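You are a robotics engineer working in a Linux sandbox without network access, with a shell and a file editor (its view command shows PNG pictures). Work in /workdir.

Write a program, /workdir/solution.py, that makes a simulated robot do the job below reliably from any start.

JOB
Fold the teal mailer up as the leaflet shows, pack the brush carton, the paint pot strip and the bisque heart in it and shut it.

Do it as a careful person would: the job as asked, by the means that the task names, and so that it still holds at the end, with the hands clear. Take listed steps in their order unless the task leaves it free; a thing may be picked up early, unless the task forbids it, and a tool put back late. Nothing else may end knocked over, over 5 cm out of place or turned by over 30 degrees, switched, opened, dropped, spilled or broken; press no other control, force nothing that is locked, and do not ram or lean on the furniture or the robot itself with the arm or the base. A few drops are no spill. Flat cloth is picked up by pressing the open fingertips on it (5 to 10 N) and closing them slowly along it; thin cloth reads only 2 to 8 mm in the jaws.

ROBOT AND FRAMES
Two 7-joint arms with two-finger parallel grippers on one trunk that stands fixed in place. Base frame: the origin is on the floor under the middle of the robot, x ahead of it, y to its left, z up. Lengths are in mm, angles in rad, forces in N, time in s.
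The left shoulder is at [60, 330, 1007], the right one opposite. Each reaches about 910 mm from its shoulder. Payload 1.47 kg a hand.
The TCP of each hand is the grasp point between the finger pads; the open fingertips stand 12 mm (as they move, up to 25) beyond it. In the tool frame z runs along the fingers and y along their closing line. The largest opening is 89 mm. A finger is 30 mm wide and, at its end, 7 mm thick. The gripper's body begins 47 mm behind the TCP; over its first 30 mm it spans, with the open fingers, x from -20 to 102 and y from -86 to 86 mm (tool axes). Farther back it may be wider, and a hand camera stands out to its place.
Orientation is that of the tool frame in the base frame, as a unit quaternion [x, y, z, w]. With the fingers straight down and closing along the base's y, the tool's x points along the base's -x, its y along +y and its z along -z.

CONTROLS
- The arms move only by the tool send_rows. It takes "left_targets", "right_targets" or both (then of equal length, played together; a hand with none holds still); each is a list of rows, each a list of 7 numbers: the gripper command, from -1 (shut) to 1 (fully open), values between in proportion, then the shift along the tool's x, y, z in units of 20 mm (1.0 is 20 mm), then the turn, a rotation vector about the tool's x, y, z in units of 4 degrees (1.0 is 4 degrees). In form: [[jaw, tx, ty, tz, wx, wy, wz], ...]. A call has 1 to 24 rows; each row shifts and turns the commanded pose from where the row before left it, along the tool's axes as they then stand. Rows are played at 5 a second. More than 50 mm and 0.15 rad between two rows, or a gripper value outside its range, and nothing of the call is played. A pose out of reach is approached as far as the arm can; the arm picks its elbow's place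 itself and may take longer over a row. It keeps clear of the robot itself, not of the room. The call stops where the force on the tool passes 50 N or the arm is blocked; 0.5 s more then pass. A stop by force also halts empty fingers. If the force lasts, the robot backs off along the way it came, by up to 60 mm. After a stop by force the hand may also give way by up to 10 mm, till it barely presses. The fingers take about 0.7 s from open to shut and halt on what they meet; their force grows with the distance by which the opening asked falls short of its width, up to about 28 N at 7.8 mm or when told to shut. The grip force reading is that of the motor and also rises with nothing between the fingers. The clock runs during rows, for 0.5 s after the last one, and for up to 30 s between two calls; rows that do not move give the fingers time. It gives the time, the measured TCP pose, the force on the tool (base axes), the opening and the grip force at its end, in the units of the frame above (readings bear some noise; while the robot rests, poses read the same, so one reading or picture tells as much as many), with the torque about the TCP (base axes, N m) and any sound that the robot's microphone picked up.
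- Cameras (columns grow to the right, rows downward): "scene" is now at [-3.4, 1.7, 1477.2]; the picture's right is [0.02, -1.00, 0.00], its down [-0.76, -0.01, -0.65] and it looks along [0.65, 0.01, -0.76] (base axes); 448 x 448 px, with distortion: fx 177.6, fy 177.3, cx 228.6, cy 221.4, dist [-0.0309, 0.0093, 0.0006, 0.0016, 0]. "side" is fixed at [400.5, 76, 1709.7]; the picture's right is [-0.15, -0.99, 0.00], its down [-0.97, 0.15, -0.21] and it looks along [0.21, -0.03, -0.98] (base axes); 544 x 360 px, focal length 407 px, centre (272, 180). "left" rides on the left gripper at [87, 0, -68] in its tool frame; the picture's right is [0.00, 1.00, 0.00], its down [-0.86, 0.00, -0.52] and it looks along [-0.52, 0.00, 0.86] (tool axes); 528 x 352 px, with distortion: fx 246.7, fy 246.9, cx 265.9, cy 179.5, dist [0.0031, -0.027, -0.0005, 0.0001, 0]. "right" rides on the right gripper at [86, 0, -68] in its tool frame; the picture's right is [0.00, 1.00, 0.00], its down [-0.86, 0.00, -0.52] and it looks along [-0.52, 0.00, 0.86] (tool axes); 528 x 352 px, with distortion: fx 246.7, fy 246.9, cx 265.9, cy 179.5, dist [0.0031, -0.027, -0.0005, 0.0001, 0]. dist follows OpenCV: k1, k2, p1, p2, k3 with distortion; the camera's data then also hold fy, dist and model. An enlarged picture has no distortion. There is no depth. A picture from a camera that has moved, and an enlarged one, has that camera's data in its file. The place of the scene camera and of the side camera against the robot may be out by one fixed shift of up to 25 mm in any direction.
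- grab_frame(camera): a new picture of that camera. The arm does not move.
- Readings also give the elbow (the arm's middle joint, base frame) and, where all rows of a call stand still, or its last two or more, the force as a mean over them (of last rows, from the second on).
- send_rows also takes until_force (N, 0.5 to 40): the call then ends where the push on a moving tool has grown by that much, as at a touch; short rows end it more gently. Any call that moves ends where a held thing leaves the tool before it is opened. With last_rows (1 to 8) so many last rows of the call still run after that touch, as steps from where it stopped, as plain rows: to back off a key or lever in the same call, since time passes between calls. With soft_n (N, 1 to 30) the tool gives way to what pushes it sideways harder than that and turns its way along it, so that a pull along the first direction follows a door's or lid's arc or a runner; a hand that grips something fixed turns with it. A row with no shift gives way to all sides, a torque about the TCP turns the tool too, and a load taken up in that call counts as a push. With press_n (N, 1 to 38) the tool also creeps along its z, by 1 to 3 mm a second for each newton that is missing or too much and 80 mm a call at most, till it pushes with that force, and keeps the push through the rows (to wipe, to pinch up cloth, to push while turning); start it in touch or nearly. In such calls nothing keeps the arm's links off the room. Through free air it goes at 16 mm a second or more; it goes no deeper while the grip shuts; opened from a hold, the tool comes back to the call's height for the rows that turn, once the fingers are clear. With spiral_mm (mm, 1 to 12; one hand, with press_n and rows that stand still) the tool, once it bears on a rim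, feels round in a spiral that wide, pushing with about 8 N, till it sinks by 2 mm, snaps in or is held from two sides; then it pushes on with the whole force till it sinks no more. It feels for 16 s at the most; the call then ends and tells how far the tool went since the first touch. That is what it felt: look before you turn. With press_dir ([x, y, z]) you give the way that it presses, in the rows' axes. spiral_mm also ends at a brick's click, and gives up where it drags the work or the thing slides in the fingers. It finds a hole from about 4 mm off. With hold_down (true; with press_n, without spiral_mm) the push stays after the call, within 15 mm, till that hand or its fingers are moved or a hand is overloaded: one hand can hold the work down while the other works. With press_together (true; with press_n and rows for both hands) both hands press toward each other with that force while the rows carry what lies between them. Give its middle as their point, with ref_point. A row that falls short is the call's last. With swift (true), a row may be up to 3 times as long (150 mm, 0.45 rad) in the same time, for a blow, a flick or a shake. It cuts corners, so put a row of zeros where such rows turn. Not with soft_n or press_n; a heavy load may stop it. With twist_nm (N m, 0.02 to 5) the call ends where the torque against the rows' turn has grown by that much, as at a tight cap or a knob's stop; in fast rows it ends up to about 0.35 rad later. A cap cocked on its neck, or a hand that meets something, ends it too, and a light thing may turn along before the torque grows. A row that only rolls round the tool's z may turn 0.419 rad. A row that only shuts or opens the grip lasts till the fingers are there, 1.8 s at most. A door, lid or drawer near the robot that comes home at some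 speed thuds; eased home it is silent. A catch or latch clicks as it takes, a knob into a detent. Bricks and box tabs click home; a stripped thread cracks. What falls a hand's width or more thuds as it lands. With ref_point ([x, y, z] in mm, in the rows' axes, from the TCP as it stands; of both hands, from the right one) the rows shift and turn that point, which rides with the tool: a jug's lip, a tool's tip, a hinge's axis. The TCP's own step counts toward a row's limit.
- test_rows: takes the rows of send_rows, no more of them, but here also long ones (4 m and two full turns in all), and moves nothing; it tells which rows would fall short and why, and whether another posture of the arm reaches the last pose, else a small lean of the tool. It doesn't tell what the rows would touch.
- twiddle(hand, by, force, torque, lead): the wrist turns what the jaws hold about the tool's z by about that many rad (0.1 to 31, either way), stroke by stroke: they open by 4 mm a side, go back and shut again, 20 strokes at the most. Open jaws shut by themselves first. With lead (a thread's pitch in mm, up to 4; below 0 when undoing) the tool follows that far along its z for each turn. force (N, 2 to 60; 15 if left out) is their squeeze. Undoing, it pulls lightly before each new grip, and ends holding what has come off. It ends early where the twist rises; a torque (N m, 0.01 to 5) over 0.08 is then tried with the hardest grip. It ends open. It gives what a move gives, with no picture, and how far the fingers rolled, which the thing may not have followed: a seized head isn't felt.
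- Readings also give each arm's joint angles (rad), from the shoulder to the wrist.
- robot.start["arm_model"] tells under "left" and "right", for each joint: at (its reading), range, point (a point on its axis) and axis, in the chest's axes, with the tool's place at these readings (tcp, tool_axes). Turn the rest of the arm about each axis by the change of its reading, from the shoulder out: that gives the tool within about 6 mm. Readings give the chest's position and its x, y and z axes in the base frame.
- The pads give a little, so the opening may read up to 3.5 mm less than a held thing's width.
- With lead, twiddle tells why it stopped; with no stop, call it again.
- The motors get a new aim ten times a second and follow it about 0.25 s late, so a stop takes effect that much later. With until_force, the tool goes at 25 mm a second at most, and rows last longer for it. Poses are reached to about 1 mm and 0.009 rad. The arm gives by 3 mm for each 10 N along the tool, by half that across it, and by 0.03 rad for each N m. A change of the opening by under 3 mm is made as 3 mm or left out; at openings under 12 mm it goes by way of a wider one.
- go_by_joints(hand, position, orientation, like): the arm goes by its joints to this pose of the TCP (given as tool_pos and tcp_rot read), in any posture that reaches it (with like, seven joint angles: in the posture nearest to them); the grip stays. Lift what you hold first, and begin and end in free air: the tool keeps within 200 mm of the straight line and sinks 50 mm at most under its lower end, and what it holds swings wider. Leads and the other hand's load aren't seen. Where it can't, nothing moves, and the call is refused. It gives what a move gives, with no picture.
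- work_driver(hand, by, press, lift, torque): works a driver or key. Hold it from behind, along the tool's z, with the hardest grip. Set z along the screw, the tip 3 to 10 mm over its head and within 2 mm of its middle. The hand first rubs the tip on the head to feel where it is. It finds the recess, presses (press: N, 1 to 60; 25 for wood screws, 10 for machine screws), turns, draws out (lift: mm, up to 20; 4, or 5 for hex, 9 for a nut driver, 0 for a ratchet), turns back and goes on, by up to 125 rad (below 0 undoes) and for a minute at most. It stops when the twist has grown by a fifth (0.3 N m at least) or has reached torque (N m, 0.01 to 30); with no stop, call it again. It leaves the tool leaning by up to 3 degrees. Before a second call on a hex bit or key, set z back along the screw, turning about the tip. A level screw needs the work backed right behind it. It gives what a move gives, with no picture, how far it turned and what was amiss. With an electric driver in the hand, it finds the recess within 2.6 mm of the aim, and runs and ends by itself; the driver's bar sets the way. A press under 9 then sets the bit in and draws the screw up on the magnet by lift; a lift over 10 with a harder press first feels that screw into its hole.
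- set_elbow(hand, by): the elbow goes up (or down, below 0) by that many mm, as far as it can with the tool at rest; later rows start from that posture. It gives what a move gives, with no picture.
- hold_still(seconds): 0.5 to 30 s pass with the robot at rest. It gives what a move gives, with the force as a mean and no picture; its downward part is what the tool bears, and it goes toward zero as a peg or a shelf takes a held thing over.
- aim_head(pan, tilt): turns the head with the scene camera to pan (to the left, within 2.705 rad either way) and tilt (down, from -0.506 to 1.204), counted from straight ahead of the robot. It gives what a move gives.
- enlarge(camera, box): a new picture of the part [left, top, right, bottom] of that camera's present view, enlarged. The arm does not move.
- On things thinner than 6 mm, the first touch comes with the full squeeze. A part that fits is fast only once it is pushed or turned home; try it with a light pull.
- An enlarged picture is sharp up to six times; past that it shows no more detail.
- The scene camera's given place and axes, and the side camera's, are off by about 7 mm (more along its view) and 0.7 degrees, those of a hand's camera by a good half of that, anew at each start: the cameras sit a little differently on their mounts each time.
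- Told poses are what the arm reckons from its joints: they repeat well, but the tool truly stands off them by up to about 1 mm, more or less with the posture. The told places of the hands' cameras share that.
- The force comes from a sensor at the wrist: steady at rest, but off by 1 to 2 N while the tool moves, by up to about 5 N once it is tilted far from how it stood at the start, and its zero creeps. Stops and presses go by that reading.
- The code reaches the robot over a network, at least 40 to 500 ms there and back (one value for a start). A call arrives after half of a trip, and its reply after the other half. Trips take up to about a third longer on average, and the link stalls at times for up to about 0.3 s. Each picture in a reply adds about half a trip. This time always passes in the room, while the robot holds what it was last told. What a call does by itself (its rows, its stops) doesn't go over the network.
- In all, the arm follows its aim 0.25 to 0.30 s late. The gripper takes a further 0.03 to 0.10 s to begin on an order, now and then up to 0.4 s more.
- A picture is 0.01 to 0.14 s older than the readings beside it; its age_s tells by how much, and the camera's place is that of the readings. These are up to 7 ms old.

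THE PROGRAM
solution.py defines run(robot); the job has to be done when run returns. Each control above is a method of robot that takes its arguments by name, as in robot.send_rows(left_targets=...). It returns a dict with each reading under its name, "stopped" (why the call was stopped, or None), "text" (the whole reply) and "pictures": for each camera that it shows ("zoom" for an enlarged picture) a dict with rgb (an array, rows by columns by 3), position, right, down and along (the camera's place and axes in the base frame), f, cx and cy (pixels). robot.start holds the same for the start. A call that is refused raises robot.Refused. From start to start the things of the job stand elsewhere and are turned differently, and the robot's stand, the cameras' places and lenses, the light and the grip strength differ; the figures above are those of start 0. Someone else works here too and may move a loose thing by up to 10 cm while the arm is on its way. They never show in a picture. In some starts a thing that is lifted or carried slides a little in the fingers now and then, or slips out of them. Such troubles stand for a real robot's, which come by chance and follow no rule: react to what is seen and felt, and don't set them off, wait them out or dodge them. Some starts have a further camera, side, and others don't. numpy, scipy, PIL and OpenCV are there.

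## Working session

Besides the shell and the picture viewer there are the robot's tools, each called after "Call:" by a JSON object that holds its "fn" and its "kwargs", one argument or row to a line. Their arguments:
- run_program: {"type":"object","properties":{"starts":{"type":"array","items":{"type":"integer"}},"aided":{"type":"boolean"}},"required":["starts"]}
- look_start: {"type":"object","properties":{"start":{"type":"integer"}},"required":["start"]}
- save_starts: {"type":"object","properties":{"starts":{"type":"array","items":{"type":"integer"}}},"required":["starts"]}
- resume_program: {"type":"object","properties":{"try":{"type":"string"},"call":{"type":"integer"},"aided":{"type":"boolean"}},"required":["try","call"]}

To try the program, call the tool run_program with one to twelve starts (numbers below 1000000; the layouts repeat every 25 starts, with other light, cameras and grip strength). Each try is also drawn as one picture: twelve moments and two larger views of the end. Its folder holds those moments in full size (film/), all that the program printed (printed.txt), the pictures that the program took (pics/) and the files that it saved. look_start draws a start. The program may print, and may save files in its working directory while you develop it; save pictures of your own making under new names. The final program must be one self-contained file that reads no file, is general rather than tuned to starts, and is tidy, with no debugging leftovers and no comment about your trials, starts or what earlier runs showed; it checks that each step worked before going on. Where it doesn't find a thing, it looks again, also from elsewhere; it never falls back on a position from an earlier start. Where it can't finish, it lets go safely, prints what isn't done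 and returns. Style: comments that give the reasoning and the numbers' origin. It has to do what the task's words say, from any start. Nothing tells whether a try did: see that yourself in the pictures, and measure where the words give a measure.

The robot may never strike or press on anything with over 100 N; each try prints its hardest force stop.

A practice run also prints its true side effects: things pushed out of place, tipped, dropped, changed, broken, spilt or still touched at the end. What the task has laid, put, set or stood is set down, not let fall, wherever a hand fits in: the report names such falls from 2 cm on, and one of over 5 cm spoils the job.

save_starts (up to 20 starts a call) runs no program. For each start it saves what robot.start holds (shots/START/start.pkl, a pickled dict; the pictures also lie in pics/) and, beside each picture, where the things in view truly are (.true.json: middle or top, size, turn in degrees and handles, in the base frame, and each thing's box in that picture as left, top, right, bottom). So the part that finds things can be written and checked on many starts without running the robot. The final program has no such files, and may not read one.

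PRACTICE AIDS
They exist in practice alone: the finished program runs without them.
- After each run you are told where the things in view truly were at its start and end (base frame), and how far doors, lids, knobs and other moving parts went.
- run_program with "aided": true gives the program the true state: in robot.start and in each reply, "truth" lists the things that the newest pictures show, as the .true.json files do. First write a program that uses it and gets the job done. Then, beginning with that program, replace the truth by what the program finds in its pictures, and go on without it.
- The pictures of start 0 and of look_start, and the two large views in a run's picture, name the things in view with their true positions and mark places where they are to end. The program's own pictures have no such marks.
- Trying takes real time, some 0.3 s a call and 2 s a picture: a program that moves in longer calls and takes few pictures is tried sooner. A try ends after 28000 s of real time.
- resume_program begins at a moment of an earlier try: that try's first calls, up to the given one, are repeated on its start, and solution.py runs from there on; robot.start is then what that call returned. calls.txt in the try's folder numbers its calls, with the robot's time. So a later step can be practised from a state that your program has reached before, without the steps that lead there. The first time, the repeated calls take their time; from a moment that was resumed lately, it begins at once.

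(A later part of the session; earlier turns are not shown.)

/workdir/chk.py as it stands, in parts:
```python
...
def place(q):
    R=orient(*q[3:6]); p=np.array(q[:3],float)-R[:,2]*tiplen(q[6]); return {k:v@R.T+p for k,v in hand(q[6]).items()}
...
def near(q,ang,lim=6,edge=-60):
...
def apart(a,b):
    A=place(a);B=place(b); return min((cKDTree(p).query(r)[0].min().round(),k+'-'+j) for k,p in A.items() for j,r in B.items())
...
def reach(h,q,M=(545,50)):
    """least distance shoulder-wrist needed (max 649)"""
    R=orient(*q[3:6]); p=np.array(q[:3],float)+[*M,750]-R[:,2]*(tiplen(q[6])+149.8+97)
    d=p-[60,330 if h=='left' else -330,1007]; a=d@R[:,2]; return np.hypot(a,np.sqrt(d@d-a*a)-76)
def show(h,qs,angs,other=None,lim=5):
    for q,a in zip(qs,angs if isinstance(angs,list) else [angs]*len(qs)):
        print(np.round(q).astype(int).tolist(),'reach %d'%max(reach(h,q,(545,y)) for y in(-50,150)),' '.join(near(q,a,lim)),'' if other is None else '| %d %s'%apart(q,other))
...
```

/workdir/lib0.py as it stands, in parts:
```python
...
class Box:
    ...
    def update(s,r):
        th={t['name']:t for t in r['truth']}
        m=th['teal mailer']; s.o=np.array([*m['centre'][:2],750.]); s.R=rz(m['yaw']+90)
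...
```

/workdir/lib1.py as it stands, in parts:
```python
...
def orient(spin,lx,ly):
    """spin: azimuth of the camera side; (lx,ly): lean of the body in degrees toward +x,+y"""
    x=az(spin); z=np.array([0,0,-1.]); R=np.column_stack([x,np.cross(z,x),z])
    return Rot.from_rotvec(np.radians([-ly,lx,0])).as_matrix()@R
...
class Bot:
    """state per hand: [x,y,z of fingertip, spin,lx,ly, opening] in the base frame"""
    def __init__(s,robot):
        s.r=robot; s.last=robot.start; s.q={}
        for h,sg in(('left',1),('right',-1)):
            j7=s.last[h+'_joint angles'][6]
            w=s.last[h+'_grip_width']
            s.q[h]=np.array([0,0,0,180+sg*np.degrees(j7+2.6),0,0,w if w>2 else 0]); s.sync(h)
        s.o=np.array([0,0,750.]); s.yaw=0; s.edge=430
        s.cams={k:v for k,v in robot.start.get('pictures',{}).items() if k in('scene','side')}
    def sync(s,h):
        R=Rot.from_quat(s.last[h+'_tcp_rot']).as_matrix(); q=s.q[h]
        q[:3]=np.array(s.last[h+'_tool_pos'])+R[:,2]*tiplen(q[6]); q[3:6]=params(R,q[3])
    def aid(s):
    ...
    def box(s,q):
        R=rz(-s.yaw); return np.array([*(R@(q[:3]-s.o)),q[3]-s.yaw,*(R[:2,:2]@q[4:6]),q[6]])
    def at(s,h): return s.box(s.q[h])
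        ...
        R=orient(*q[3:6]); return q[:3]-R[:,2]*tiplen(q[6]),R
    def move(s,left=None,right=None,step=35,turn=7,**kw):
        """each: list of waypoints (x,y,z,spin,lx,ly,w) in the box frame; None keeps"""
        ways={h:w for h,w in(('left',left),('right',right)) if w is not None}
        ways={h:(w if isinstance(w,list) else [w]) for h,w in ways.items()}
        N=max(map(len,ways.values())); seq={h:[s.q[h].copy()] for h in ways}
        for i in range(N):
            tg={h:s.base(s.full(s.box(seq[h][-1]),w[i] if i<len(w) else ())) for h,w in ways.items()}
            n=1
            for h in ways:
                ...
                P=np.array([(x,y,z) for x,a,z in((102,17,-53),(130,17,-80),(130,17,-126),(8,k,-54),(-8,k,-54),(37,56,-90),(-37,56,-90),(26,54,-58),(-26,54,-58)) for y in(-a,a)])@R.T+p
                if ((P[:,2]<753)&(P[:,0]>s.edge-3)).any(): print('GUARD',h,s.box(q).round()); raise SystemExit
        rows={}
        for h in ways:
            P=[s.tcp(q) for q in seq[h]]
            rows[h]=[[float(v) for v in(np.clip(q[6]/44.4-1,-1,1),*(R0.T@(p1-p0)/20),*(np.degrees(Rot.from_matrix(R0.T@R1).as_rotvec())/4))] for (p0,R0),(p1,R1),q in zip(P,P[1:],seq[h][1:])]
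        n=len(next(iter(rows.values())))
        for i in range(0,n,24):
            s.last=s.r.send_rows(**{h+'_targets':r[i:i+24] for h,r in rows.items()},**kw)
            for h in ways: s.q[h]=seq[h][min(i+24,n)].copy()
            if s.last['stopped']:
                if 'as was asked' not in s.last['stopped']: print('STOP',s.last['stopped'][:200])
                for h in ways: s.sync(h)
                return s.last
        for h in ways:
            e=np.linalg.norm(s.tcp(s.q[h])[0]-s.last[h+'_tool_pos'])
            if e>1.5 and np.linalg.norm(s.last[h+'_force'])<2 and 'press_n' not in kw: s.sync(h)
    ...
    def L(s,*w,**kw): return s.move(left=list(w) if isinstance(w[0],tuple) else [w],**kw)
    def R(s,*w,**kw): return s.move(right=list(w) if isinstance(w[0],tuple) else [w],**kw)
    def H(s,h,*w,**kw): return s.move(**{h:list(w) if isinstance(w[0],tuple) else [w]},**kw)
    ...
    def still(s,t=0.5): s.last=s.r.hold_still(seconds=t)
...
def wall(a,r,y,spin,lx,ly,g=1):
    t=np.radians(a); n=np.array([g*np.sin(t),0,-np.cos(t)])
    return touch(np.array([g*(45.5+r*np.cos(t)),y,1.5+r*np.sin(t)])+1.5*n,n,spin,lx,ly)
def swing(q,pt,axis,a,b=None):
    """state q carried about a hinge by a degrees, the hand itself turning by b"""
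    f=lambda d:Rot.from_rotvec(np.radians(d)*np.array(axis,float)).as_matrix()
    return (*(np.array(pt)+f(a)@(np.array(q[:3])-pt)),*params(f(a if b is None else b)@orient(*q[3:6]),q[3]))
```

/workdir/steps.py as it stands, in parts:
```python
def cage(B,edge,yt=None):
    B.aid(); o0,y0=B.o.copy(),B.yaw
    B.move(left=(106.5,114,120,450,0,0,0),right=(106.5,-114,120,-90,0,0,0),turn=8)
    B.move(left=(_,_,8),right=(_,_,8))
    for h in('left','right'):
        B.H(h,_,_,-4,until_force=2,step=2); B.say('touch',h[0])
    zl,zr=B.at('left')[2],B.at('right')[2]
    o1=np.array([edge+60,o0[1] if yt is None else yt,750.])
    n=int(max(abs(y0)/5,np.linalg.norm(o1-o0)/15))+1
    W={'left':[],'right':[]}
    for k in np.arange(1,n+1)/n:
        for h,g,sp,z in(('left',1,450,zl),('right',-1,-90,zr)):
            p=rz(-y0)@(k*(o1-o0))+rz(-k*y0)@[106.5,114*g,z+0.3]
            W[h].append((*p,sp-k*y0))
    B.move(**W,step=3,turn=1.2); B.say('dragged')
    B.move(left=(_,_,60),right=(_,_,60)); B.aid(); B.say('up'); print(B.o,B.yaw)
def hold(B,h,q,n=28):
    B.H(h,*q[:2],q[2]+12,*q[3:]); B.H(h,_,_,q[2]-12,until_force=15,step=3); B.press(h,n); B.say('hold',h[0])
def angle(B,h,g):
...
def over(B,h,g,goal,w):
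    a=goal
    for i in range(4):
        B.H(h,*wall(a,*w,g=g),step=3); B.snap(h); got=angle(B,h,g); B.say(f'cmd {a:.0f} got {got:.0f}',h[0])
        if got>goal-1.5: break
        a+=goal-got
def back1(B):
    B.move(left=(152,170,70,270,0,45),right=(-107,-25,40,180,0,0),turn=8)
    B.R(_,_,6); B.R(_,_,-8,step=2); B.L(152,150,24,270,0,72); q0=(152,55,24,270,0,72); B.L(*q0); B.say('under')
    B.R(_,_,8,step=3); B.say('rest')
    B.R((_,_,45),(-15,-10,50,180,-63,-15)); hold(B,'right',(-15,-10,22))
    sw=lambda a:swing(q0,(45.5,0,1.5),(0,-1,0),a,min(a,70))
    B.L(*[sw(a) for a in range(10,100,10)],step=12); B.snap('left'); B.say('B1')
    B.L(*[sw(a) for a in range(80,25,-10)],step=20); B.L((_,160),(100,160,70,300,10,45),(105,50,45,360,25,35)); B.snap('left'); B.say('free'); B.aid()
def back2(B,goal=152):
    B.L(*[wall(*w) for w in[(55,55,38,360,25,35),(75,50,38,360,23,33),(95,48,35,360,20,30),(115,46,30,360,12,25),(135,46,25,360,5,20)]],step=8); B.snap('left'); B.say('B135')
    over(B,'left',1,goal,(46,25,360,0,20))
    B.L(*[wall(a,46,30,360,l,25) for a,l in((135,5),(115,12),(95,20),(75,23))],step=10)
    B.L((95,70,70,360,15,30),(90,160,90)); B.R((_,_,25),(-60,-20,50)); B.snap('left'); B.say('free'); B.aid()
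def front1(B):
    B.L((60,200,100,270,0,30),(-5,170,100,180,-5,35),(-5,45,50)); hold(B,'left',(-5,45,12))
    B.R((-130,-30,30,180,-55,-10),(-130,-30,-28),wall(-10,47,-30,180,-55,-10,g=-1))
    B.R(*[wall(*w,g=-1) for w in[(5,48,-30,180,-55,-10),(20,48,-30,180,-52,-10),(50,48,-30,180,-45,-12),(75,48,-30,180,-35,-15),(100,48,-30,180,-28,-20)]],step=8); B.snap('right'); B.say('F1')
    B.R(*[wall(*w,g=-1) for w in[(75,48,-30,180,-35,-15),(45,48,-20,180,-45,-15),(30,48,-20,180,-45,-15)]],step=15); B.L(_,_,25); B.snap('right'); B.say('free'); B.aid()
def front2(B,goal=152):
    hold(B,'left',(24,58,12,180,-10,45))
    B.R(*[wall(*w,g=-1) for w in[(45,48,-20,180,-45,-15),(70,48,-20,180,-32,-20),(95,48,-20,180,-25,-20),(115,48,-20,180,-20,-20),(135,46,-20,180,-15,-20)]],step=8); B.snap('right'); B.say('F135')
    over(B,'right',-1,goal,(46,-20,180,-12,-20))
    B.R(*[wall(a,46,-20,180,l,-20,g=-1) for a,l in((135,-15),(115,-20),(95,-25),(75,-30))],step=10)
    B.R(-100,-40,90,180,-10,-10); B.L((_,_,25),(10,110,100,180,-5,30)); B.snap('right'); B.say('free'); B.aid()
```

Call:
{"fn": "run_program", "kwargs": {
  "starts": [12],
  "aided": true
}}

```text
start 12: the program ran to its end; ended at 72 s after 29 calls; force stops 1, the hardest at 50 N; side effects: kit box is still touched; kit box left dust is still touched; kit box left back ear is still touched; picture: runs/022_start12/film.png
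truly, at the start (base frame, mm): teal mailer middle [577.0, 56.0, 751.0], turned -93.0 degrees; brush carton middle [738.0, -177.0, 758.0], turned 134.0 degrees; teal mailer inside top [581.0, 56.0, 753.0], turned -93.0 degrees; paint pot strip middle [717.0, 236.0, 758.0], turned -71.0 degrees; bisque heart middle [645.0, -281.0, 758.0], turned 4.0 degrees; teal mailer left front ear middle [511.0, 159.0, 751.0], turned to -0.0 degrees (shut 90.0, open 0.0); teal mailer front wall middle [504.0, 60.0, 751.0], turned to 0.0 degrees (shut 90.0, open 0.0); teal mailer right front ear middle [499.0, -39.0, 751.0], turned to -0.0 degrees (shut 90.0, open 0.0); teal mailer right inner wall middle [568.0, -119.0, 751.0], turned to -0.0 degrees (shut 90.0, open 0.0); teal mailer left outer wall middle [584.0, 168.0, 751.0], turned to -0.0 degrees (shut 90.0, open 0.0); teal mailer left wall top middle [585.0, 200.0, 751.0], turned to -0.0 degrees (shut 90.0, open 0.0); teal mailer right wall top middle [569.0, -88.0, 751.0], turned to -0.0 degrees (shut 90.0, open 0.0); teal mailer left inner wall middle [587.0, 231.0, 751.0], turned to -0.0 degrees (shut 90.0, open 0.0); teal mailer right outer wall middle [571.0, -56.0, 751.0], turned to -0.0 degrees (shut 90.0, open 0.0); drying fan plug middle [515.0, -422.0, 865.0], turned 0.0 degrees; teal mailer left back ear middle [655.0, 151.0, 751.0], turned to 0.0 degrees (shut 90.0, open 0.0)
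truly, at the end (base frame, mm): teal mailer middle [461.0, 13.0, 751.0], turned -107.0 degrees; brush carton middle [738.0, -177.0, 758.0], turned 134.0 degrees; teal mailer inside top [465.0, 12.0, 753.0], turned -107.0 degrees; paint pot strip middle [717.0, 236.0, 758.0], turned -71.0 degrees; bisque heart middle [645.0, -281.0, 758.0], turned 4.0 degrees; teal mailer left lid wing middle [507.0, 91.0, 851.0], turned to 40.4 degrees (shut 90.0, open 0.0); teal mailer left back ear middle [524.0, 98.0, 777.0], turned to 15.4 degrees (shut 90.0, open 0.0); teal mailer back wall middle [500.0, 2.0, 780.0], turned to 100.6 degrees (shut 90.0, open 0.0); teal mailer front wall middle [391.0, 34.0, 752.0], turned to 1.0 degrees (shut 90.0, open 0.0); teal mailer left outer wall middle [494.0, 121.0, 751.0], turned to -0.1 degrees (shut 90.0, open 0.0); teal mailer lid middle [494.0, 3.0, 851.0], turned to -9.8 degrees (shut 90.0, open 0.0); teal mailer left wall top middle [503.0, 151.0, 751.0], turned to 0.7 degrees (shut 90.0, open 0.0); teal mailer left front ear middle [421.0, 129.0, 752.0], turned to 0.0 degrees (shut 90.0, open 0.0); teal mailer left inner wall middle [512.0, 181.0, 752.0], turned to -0.0 degrees (shut 90.0, open 0.0); teal mailer tuck flap middle [494.0, 4.0, 920.0], turned to -0.2 degrees (shut 90.0, open 0.0); teal mailer right back ear middle [472.0, -94.0, 778.0], turned to -0.0 degrees (shut 90.0, open 0.0)
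truly, parts that move: teal mailer left front ear turns from 90 (shut) to 0 (open) degrees: -0 at the start, -0 to -0 on the way, 0 at the end; teal mailer front wall turns from 90 (shut) to 0 (open) degrees: 0 at the start, -2 to 3.4 on the way, 1 at the end; teal mailer right front ear turns from 90 (shut) to 0 (open) degrees: -0 at the start, -0 to 1.4 on the way, 1.3 at the end; teal mailer right inner wall turns from 90 (shut) to 0 (open) degrees: -0 at the start, -0 to -0 on the way, -0 at the end; teal mailer left outer wall turns from 90 (shut) to 0 (open) degrees: -0 at the start, -0.1 to 0.5 on the way, -0.1 at the end; teal mailer left wall top turns from 90 (shut) to 0 (open) degrees: -0 at the start, -0 to 0.7 on the way, 0.7 at the end; teal mailer right wall top turns from 90 (shut) to 0 (open) degrees: -0 at the start, -0 to -0 on the way, -0 at the end; teal mailer left inner wall turns from 90 (shut) to 0 (open) degrees: -0 at the start, -0 to -0 on the way, -0 at the end
touch l(106.7 113.9 -0.2) F(-0.1 0.2 0.8) M[577, 56, 751] -3 t0 
touch r(106.2 -114.1 0.4) F(0.1 -0.3 0.1) M[577, 56, 751] -3 t0 
dragged l(13.8 114.6 2.5) F(2.0 -0.1 4.4) r(25.8 -112.9 1.0) F(0.5 -0.2 1.0) M[497, 60, 752] -3 t0 
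up l(93.0 115.3 60.0) F(0.3 0.0 -0.4) r(105.1 -112.1 59.2) F(-0.3 0.2 -0.1) M[497, 60, 752] -3 t0 
[497.  60. 750.] -3.0
under l(151.5 56.3 24.0) F(0.1 -0.1 0.0) r(-107.1 -24.3 -8.6) F(-0.7 1.2 1.0) M[490, 60, 777] -3 t22 F=-2
rest l(151.5 56.4 23.9) F(0.0 -0.1 -0.3) r(-106.5 -24.3 7.8) F(-0.4 0.3 -0.5) M[491, 60, 776] -2 t17 F=-1 rfe=1 lw=1
SHORT right 7.4 [2.175, 1.442, -1.159, 2.41, -0.003, -0.394, -1.272] [-67.3, -60.9, 1024.0] []
hold r(-12.9 -10.6 15.7) F(-4.6 -3.2 24.2) M[495, 59, 751] -5 t0 F=1 B=20 LID=6 rfe=1 ro=1 lw=23
B1 l(24.2 58.0 108.5) F(3.0 2.2 -1.6) r(-12.7 -10.5 15.7) F(-5.1 -3.4 28.4) M[495, 59, 751] -5 t0 F=1 B=110 LID=4 rfe=1 ro=1 lw=33
SHORT left 10.9 [-0.248, 1.019, 0.607, 1.204, 0.157, 1.388, 0.098] [331.2, 368.1, 1123.9] []
free l(110.5 58.1 49.6) F(5.3 9.0 5.2) r(-11.3 -11.6 15.7) F(-3.6 -4.3 28.1) M[497, 57, 751] -8 t0 F=1 B=53 LID=-1 rfe=1 ro=1 lw=35
STOP stopped in row 4 (right hand): the force on the tool passed its limit at 50 N (the readings are from after the stop); the commanded pose is now the measured one
B135 l(105.5 61.0 50.7) F(0.4 -0.5 -0.2) r(-10.4 -11.4 16.7) F(-0.8 -0.4 2.5) M[496, 52, 751] -14 t0 F=1 B=56 rfe=1 lo=0 ro=1 lw=22
SHORT left 27.8 [-0.328, 0.407, 0.712, 2.136, 0.206, 0.595, 0.03] [215.0, 346.9, 1260.0] []
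```

View /workdir/runs/022_start12/film.png

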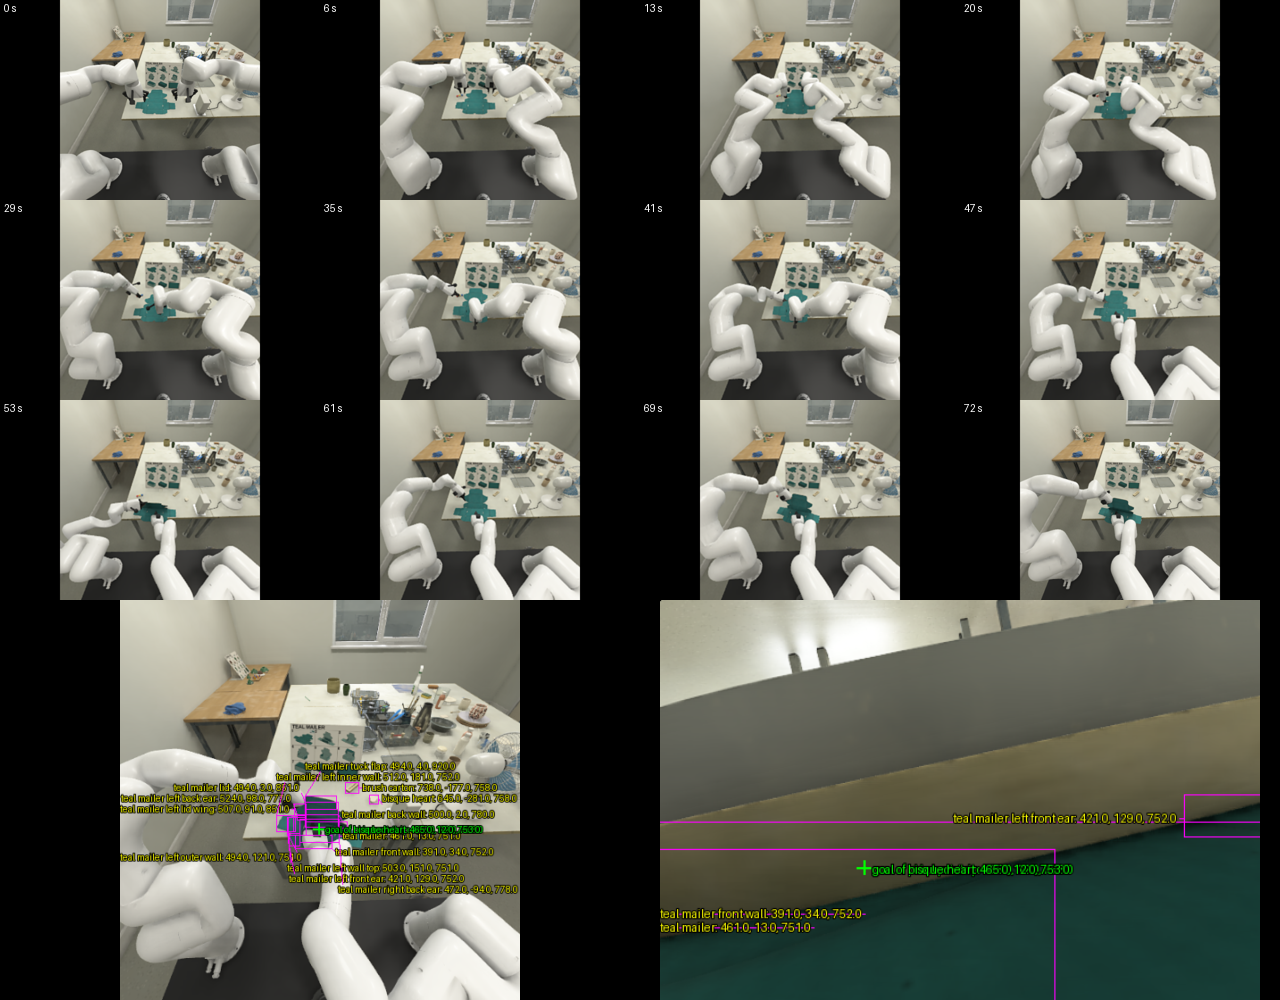

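```bash
cd /workdir; cat runs/022_start12/calls.txt | cut -c1-200 | tail -16
```

```text
14 39.1 s send_rows
15 40.9 s send_rows
16 44.0 s send_rows
17 44.9 s send_rows
18 47.1 s send_rows
19 48.7 s send_rows
20 52.9 s send_rows
21 53.0 s grab_frame
22 55.6 s send_rows
23 61.1 s send_rows
24 62.5 s send_rows
25 62.5 s grab_frame
26 63.9 s send_rows
27 63.9 s grab_frame
28 69.4 s send_rows
29 72.2 s send_rows
```

```bash
cd /workdir
python3 - <<'E'
s=open('lib1.py').read()
s=s.replace("def move(s,left=None,right=None,step=35,turn=7,**kw):","def exp(s,**a): pass\n    def check(s,seq,c,kw): pass\n    def move(s,left=None,right=None,step=35,turn=7,c=0,**kw):")
s=s.replace("        rows={}\n","        s.check(seq,c,kw)\n        rows={}\n")
open('lib1.py','w').write(s)
E
cat > dry.py <<'E'
"""dry run: python3 dry.py 'back1(B);back2(B)' ; prints near misses of free moves"""
import sys,inspect,numpy as np
import chk
exec(open('lib1.py').read()); exec(open('steps.py').read())
class Fake:
    def __init__(s):
        s.p={'left':np.array([431,170,1033.]),'right':np.array([429,-174,1026.])}; s.R={h:orient(180,0,0) for h in s.p}; s.w={h:88.8 for h in s.p}; s.start=s.rep()
    def rep(s):
        r={'stopped':None,'text':'','pictures':{}}
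        for h in s.p: r.update({h+'_tool_pos':s.p[h].copy(),h+'_tcp_rot':Rot.from_matrix(s.R[h]).as_quat(),h+'_force':[0,0,0],h+'_grip_width':s.w[h],h+'_joint angles':[0]*6+[-2.6],h+'_gripper_force':0,h+'_elbow':0})
        return r
    def send_rows(s,**k):
        for h in s.p:
            for r in k.get(h+'_targets',[]):
                s.p[h]=s.p[h]+s.R[h]@r[1:4]*20; s.R[h]=s.R[h]@Rot.from_rotvec(np.radians(r[4:])*4).as_matrix(); s.w[h]=(r[0]+1)*44.4
        return s.rep()
    def hold_still(s,**k): return s.rep()
class Dry(Bot):
    ang={}; lim=5
    def aid(s): pass
    def snap(s,*a): pass
    def zoom(s,*a): pass
    def say(s,*a): pass
    def exp(s,**a): s.ang={**s.ang,**a}
    def check(s,seq,c,kw):
        fr=[f for f in inspect.stack() if f.function not in('check','move','L','R','H','<listcomp>','hold')][0]
        if 'until_force' in kw:
            for h in seq:
                low=min(P[:,2].min() for P in chk.place(s.box(seq[h][-1])).values())
                if low<3:
                    for q in seq[h][1:]: q[2]=max(q[2],seq[h][-1][2]+3-low)
            return
        worst={}
        for h in seq:
            o='left' if h=='right' else 'right'
            for i in range(1,len(seq[h])):
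              for k in(0.5,1):
                q=s.box(seq[h][i-1]*(1-k)+k*seq[h][i]); qo=s.box(seq[o][i] if o in seq else s.q[o])
                items=[] if c else [(t.split(':')[0],float(t.split(':')[1])) for t in chk.near(q,s.ang,s.lim,s.edge-s.o[0])]
                if k==1 and np.linalg.norm(q[:3]-qo[:3])<330:
                    d,n=chk.apart(q,qo)
                    if d<20: items.append(('HANDS '+n,d))
                r=chk.reach(h,q,(540,0))
                if r>640: items.append(('reach',-r))
                for n,d in items:
                    if (h,n) not in worst or d<worst[h,n][0]: worst[h,n]=(d,q)
        if worst:
            h,_n=min(worst,key=lambda k:worst[k][0])
            print(f'{fr.function}:{fr.lineno}',' '.join(f'{h[0]}:{n}={d:.0f}' for (h,n),(d,q) in worst.items()),'@',worst[h,_n][1].round().astype(int).tolist())
B=Dry(Fake()); B.o=np.array([490,50,750.])
exec(sys.argv[1])
E
python3 - <<'E'
s=open('steps.py').read(); s=s[:s.index('def back1')]
s=s.replace("B.H(h,*wall(a,*w,g=g),step=3)","B.H(h,*wall(a,*w,g=g),step=3,c=1)").replace("B.H(h,*q[:2],q[2]+12,*q[3:]); B.H(h,_,_,q[2]-12,","B.H(h,*q[:2],q[2]+12,*q[3:]); B.H(h,_,_,q[2]-12,")
s+='''def back1(B):
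    B.move(left=(152,170,70,270,0,45,0),right=(-107,-25,40,180,0,0,0),turn=8)
    B.R(_,_,6,c=1); B.R(_,_,-8,step=2,c=1); B.L(152,150,24,270,0,72,c=1); q0=(152,55,24,270,0,72); B.L(*q0,c=1); B.say('under')
    B.R(_,_,8,step=3,c=1); B.say('rest')
    B.R((_,_,45),(-18,-10,55,180,-58,-18)); hold(B,'right',(-18,-10,22))
    sw=lambda a:swing(q0,(45.5,0,1.5),(0,-1,0),a,min(a,70))
    B.L(*[sw(a) for a in range(10,121,10)],step=12,c=1); B.snap('left'); B.say('B1')
    B.L(*[sw(a) for a in range(100,35,-10)],step=20,c=1); B.exp(B=76,lw=18)
    B.L((_,170),(135,170,70,360,10,35),(110,40,45,360,20,33)); B.snap('left'); B.say('free'); B.aid()
def back2(B,goal=152):
    B.L(*[wall(*w) for w in[(70,52,38,360,22,33),(95,48,35,360,20,30),(115,46,30,360,12,25),(135,46,25,360,5,20)]],step=8,c=1); B.snap('left'); B.say('B135')
    over(B,'left',1,goal,(46,25,360,0,20))
    B.L(*[wall(a,46,30,360,l,25) for a,l in((135,5),(115,12),(95,20),(75,23))],step=10,c=1); B.exp(B=88)
    B.L((95,70,70,360,15,30),(110,200,90)); B.R(_,_,25,c=1); B.R(-60,-20,50); B.snap('left'); B.say('free'); B.aid()
def front1(B):
    B.L((60,220,100,270,0,35),(-5,190,100,180,-5,35),(-5,45,50)); hold(B,'left',(-5,45,12))
    B.R((-130,-30,30,180,-55,-10),(-130,-30,-32),wall(-18,47,-30,180,-55,-10,g=-1))
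    B.R(*[wall(*w,g=-1) for w in[(5,48,-30,180,-55,-10),(20,48,-30,180,-52,-10),(50,48,-30,180,-45,-12),(75,48,-30,180,-35,-15),(100,48,-30,180,-28,-20)]],step=8,c=1); B.snap('right'); B.say('F1')
    B.R(*[wall(*w,g=-1) for w in[(75,48,-30,180,-35,-15),(45,48,-20,180,-45,-15),(30,48,-20,180,-45,-15)]],step=15,c=1); B.exp(F=52); B.L(_,_,25,c=1); B.snap('right'); B.say('free'); B.aid()
def front2(B,goal=152):
    hold(B,'left',(22,58,12,180,-12,45))
    B.R(*[wall(*w,g=-1) for w in[(45,48,-20,180,-45,-15),(70,48,-20,180,-32,-20),(95,48,-20,180,-25,-20),(115,48,-20,180,-20,-20),(135,46,-20,180,-15,-20)]],step=8,c=1); B.snap('right'); B.say('F135')
    over(B,'right',-1,goal,(46,-20,180,-12,-20))
    B.R(*[wall(a,46,-20,180,l,-20,g=-1) for a,l in((135,-15),(115,-20),(95,-25),(75,-30))],step=10,c=1); B.exp(F=88)
    B.R(-100,-40,90,180,-10,-10); B.L(_,_,25,c=1); B.L(0,130,100,180,-5,35); B.snap('right'); B.say('free'); B.aid()
'''
open('steps.py','w').write(s)
E
time python3 dry.py 'B.move(left=(106,114,60,450,0,0,0),right=(106,-114,60,-90,0,0,0));back1(B);back2(B);front1(B);front2(B)'
```

```text
front1:44 r:pad-F=0 r:back-F=4 @ [-85, -30, -30, 180, -55, -10, 0]
front2:48 l:body-lw=3 @ [22, 58, 24, 180, -12, 45, 0]
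front2:52 l:body-lw=4 @ [19, 67, 34, 180, -11, 44, 0]
real	0m17.935s
user	0m18.030s
sys	0m0.048s
```

```bash
cd /workdir; sed -i 's/(-130,-30,-32),wall(-18,47,-30,180,-55,-10,g=-1))/(-130,-30,-40),(-85,-30,-40))/' steps.py
cat lib1.py steps.py > solution.py; cat >> solution.py <<'E'
def run(robot):
    B=Bot(robot); cage(B,430); back1(B); back2(B); front1(B); front2(B)
    B.zoom('scene',(0,0,50),200); B.snap('left'); B.snap('right')
E
```

```text
(no output)
```

Call:
{"fn": "run_program", "kwargs": {
  "starts": [12],
  "aided": true
}}

```text
start 12: the program ran to its end; ended at 96 s after 44 calls; force stops 0; side effects: kit box is still touched; picture: runs/023_start12/film.png
truly, at the start (base frame, mm): teal mailer middle [577.0, 56.0, 751.0], turned -93.0 degrees; brush carton middle [738.0, -177.0, 758.0], turned 134.0 degrees; teal mailer inside top [581.0, 56.0, 753.0], turned -93.0 degrees; paint pot strip middle [717.0, 236.0, 758.0], turned -71.0 degrees; bisque heart middle [645.0, -281.0, 758.0], turned 4.0 degrees; teal mailer left front ear middle [511.0, 159.0, 751.0], turned to -0.0 degrees (shut 90.0, open 0.0); teal mailer front wall middle [504.0, 60.0, 751.0], turned to 0.0 degrees (shut 90.0, open 0.0); teal mailer right front ear middle [499.0, -39.0, 751.0], turned to -0.0 degrees (shut 90.0, open 0.0); teal mailer right inner wall middle [568.0, -119.0, 751.0], turned to -0.0 degrees (shut 90.0, open 0.0); teal mailer left outer wall middle [584.0, 168.0, 751.0], turned to -0.0 degrees (shut 90.0, open 0.0); teal mailer left wall top middle [585.0, 200.0, 751.0], turned to -0.0 degrees (shut 90.0, open 0.0); teal mailer right wall top middle [569.0, -88.0, 751.0], turned to -0.0 degrees (shut 90.0, open 0.0); teal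 mailer left inner wall middle [587.0, 231.0, 751.0], turned to -0.0 degrees (shut 90.0, open 0.0); teal mailer right outer wall middle [571.0, -56.0, 751.0], turned to -0.0 degrees (shut 90.0, open 0.0); drying fan plug middle [515.0, -422.0, 865.0], turned 0.0 degrees; teal mailer left back ear middle [655.0, 151.0, 751.0], turned to 0.0 degrees (shut 90.0, open 0.0)
truly, at the end (base frame, mm): teal mailer middle [486.0, 59.0, 751.0], turned -94.0 degrees; brush carton middle [738.0, -177.0, 758.0], turned 134.0 degrees; teal mailer inside top [490.0, 58.0, 753.0], turned -94.0 degrees; paint pot strip middle [717.0, 236.0, 758.0], turned -71.0 degrees; bisque heart middle [645.0, -281.0, 758.0], turned 4.0 degrees; teal mailer left outer wall middle [494.0, 170.0, 752.0], turned to 0.1 degrees (shut 90.0, open 0.0); teal mailer left back ear middle [548.0, 153.0, 777.0], turned to -13.7 degrees (shut 90.0, open 0.0); teal mailer left front ear middle [421.0, 163.0, 752.0], turned to 0.0 degrees (shut 90.0, open 0.0); teal mailer back wall middle [537.0, 55.0, 780.0], turned to 79.8 degrees (shut 90.0, open 0.0); teal mailer left wall top middle [497.0, 202.0, 752.0], turned to -0.0 degrees (shut 90.0, open 0.0); teal mailer front wall middle [413.0, 64.0, 752.0], turned to 1.2 degrees (shut 90.0, open 0.0); teal mailer left lid wing middle [553.0, 146.0, 851.0], turned to 16.5 degrees (shut 90.0, open 0.0); teal mailer right front ear middle [407.0, -35.0, 752.0], turned to 1.3 degrees (shut 90.0, open 0.0); teal mailer left inner wall middle [499.0, 233.0, 752.0], turned to -0.0 degrees (shut 90.0, open 0.0); teal mailer lid middle [552.0, 54.0, 850.0], turned to -3.0 degrees (shut 90.0, open 0.0); teal mailer right back ear middle [534.0, -44.0, 777.0], turned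 to -13.7 degrees (shut 90.0, open 0.0)
truly, parts that move: teal mailer left front ear turns from 90 (shut) to 0 (open) degrees: -0 at the start, -0 to -0 on the way, 0 at the end; teal mailer front wall turns from 90 (shut) to 0 (open) degrees: 0 at the start, -2 to 4.8 on the way, 1.2 at the end; teal mailer right front ear turns from 90 (shut) to 0 (open) degrees: -0 at the start, -0 to 1.8 on the way, 1.3 at the end; teal mailer right inner wall turns from 90 (shut) to 0 (open) degrees: -0 at the start, -0 to -0 on the way, -0 at the end; teal mailer left outer wall turns from 90 (shut) to 0 (open) degrees: -0 at the start, -0 to 0.1 on the way, 0.1 at the end; teal mailer left wall top turns from 90 (shut) to 0 (open) degrees: -0 at the start, -0 to -0 on the way, -0 at the end; teal mailer right wall top turns from 90 (shut) to 0 (open) degrees: -0 at the start, -0 to -0 on the way, -0 at the end; teal mailer left inner wall turns from 90 (shut) to 0 (open) degrees: -0 at the start, -0 to -0 on the way, -0 at the end
3.9 -0.2) F(-0.1 0.2 0.8) M[577, 56, 751] -3 t0 
touch r(106.2 -114.1 0.4) F(0.1 -0.3 0.1) M[577, 56, 751] -3 t0 
dragged l(13.8 114.6 2.5) F(2.0 -0.1 4.4) r(25.8 -112.9 1.0) F(0.5 -0.2 1.0) M[497, 60, 752] -3 t0 
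up l(93.0 115.3 60.0) F(0.3 0.0 -0.4) r(105.1 -112.1 59.2) F(-0.3 0.2 -0.1) M[497, 60, 752] -3 t0 
[497.  60. 750.] -3.0
under l(151.5 56.3 24.0) F(0.1 -0.1 0.0) r(-107.1 -24.3 -8.6) F(-0.7 1.2 1.0) M[490, 60, 777] -3 t22 F=-2
rest l(151.5 56.4 23.9) F(0.0 -0.1 -0.3) r(-106.5 -24.3 7.8) F(-0.4 0.3 -0.5) M[491, 60, 776] -2 t17 F=-1 rfe=1 lw=1
SHORT right 7.4 [2.082, 1.297, -1.115, 2.442, 0.024, -0.511, -1.407] [-40.3, -54.9, 1064.0] []
hold r(-15.7 -10.6 15.2) F(-4.1 -3.4 24.2) M[494, 60, 751] -4 t0 F=1 B=20 LID=6 rfe=1 ro=1 lw=23
B1 l(-23.0 59.0 86.3) F(9.5 1.4 3.8) r(-16.3 -10.1 15.3) F(-6.2 -3.3 26.5) M[494, 60, 751] -4 t0 F=1 B=136 LID=2 T=-7 rfe=1 lbe=-3 rbe=-3 lw=36
free l(109.6 40.7 45.2) F(0.2 -0.4 -0.1) r(-15.5 -9.8 15.1) F(-4.7 -2.8 27.4) M[494, 61, 751] -4 t0 F=1 B=66 LID=1 T=-1 rfe=1 lbe=-1 rbe=-1 lw=16
B135 l(22.4 26.1 44.2) F(1.6 0.3 0.8) r(-12.3 -10.7 15.2) F(-4.1 -2.9 26.9) M[494, 61, 751] -4 t0 F=1 B=133 LID=1 T=-1 rfe=1 lbe=-1 rbe=-1 lw=16
SHORT left 8.1 [-0.339, 0.415, 0.738, 2.196, 0.113, 0.531, 0.187] [216.9, 348.0, 1260.1] []
cmd 152 got 144 l(16.0 26.3 37.9) F(7.8 1.4 7.7) M[494, 61, 751] -4 t0 F=1 B=142 LID=-8 T=-1 rfe=1 lbe=-14 rbe=-14 lw=16
SHORT left 11.8 [-0.339, 0.415, 0.74, 2.208, 0.115, 0.515, 0.183] [217.0, 347.9, 1259.2] []
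cmd 160 got 148 l(13.3 26.3 34.6) F(8.0 1.8 13.4) M[494, 61, 751] -4 t0 F=1 B=146 LID=-14 T=-2 rfe=1 lbe=-25 rbe=-25 lw=16
SHORT left 13.2 [-0.339, 0.419, 0.738, 2.213, 0.115, 0.508, 0.182] [217.0, 347.9, 1259.2] []
cmd 163 got 151 l(12.1 26.4 32.7) F(7.0 2.4 16.1) M[494, 61, 751] -4 t0 F=1 B=148 LID=-17 T=-3 rfe=1 lbe=-32 rbe=-32 lw=16
SHORT right 9.4 [2.08, 1.306, -1.114, 2.435, 0.03, -0.51, -1.401] [-40.0, -55.0, 1060.9] []
SHORT right 15.1 [2.274, 1.216, -1.155, 2.573, 0.037, -0.44, -1.407] [-85.9, -84.1, 1089.0] []
free l(109.7 199.9 89.1) F(0.6 -0.1 0.0) r(-61.3 -19.4 34.4) F(-0.1 0.1 -0.4) M[485, 60, 751] -4 t0 F=1 B=80 LID=-3 rfe=1 lbe=-14 rbe=-14 lw=16
hold l(-4.4 44.1 4.1) F(-6.8 6.3 25.3) M[486, 59, 751] -4 t0 F=1 B=80 LID=-3 rfe=1 lbe=-14 lw=16
SHORT right 83.5 [1.864, 0.738, -0.36, 2.33, 1.557, -0.737, -3.067] [10.0, -100.9, 1191.0] ['right hand out of reach, approached as far as the arm can: row 4 (row 4: joint 7 at its end (1 is at the shoulder); short by 34.0 mm and 0.017 rad)']
```

```bash
cd /workdir; cut -c1-40 runs/023_start12/calls.txt | sed -n 18,34p | tr '\n' ';'
python3 - <<'E'
s=open('steps.py').read(); s=s[:s.index('def front1')]
s=s.replace("B.R(_,_,25,c=1); B.R(-60,-20,50);","let(B,'right'); B.R(-60,-20,70,180,-30,-10);")
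s+='''def let(B,h):
    B.H(h,_,_,B.at(h)[2]+22,c=1,step=12); B.sync(h)
def front1(B):
    B.move(left=[(60,220,100,270,0,35),(-5,190,100,180,-5,35),(-5,45,50)],right=[(-90,-70,120,180,-10,0),(-120,-70,120,0,-10,0),(-125,-30,50,0,-42,-10)],turn=8); hold(B,'left',(-5,45,12))
    B.R((-123,-30,-30),(-98,-30,-30))
    w=(-30,0,-44,-10)
    B.R(*[wall(a,r,*w,g=-1) for a,r in[(-8,51),(10,50),(30,49),(50,48),(75,48),(100,48)]],step=8,c=1); B.snap('right'); B.say('F1'); print(B.last['right_joint angles'])
    B.R(*[wall(a,48,*w,g=-1) for a in(75,50,30)],step=15,c=1); B.exp(F=52); let(B,'left'); B.snap('right'); B.say('free'); B.aid()
def front2(B,goal=152):
    hold(B,'left',(22,58,12,180,-12,45)); w=(-20,0,-44,-10)
    B.R(*[wall(a,45,*w,g=-1) for a in(45,70,95,115,135)],step=8,c=1); B.snap('right'); B.say('F135')
    over(B,'right',-1,goal,(40,*w)); B.still(3)
    B.R(*[wall(a,42,*w,g=-1) for a in(135,115,95,75)],step=10,c=1); B.exp(F=88)
    B.R(-100,-40,90,0,-30,-10); let(B,'left'); B.L(0,130,100,180,-5,35); B.snap('right'); B.say('free'); B.aid()
'''
s=s.replace("over(B,'left',1,goal,(46,25,360,0,20))","over(B,'left',1,goal,(46,25,360,0,20)); B.still(3)")
open('steps.py','w').write(s)
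E
python3 dry.py 'B.move(left=(110,200,90,360,15,30,0),right=(-60,-20,70,180,-30,-10,0),c=1);B.exp(B=88,lw=16);front1(B);front2(B)'
python3 - <<'E'
from chk import *; from lib1 import wall
for a,r in((135,45),(152,40),(165,40)):
    show('right',[(*wall(a,r,-20,0,-44,-10,g=-1),0)],{'B':88,'F':min(a,152)},(22,58,12,180,-12,45,0),12)
E
```

```text
18 46.8 s send_rows;19 48.4 s send_rows;20 53.8 s send_rows;21 53.9 s grab_frame;22 56.7 s send_rows;23 62.3 s send_rows;24 64.7 s send_rows;25 64.7 s grab_frame;26 68.2 s send_rows;27 68.2 s grab_frame;28 70.1 s send_rows;29 70.1 s grab_frame;30 71.4 s send_rows;31 71.4 s grab_frame;32 72.5 s send_rows;33 72.5 s grab_frame;34 75.1 s send_rows;front1:46 r:pad-F=2 @ [-98, -30, -30, 0, -42, -10, 0]
[0, 0, 0, 0, 0, 0, -2.6]
front2:51 l:body-lw=4 @ [22, 58, 24, 180, -12, 45, 0]
[-16, -20, 35, 0, -44, -10, 0] reach 443 pad-F:0 back-F:8 | 67 link-body
[-13, -20, 26, 0, -44, -10, 0] reach 446 pad-floor:12 pad-F:0 back-F:9 | 66 body-body
[-9, -20, 21, 0, -44, -10, 0] reach 449 pad-floor:7 pad-F:-1 pad-table:10 back-F:3 | 64 back-back
```

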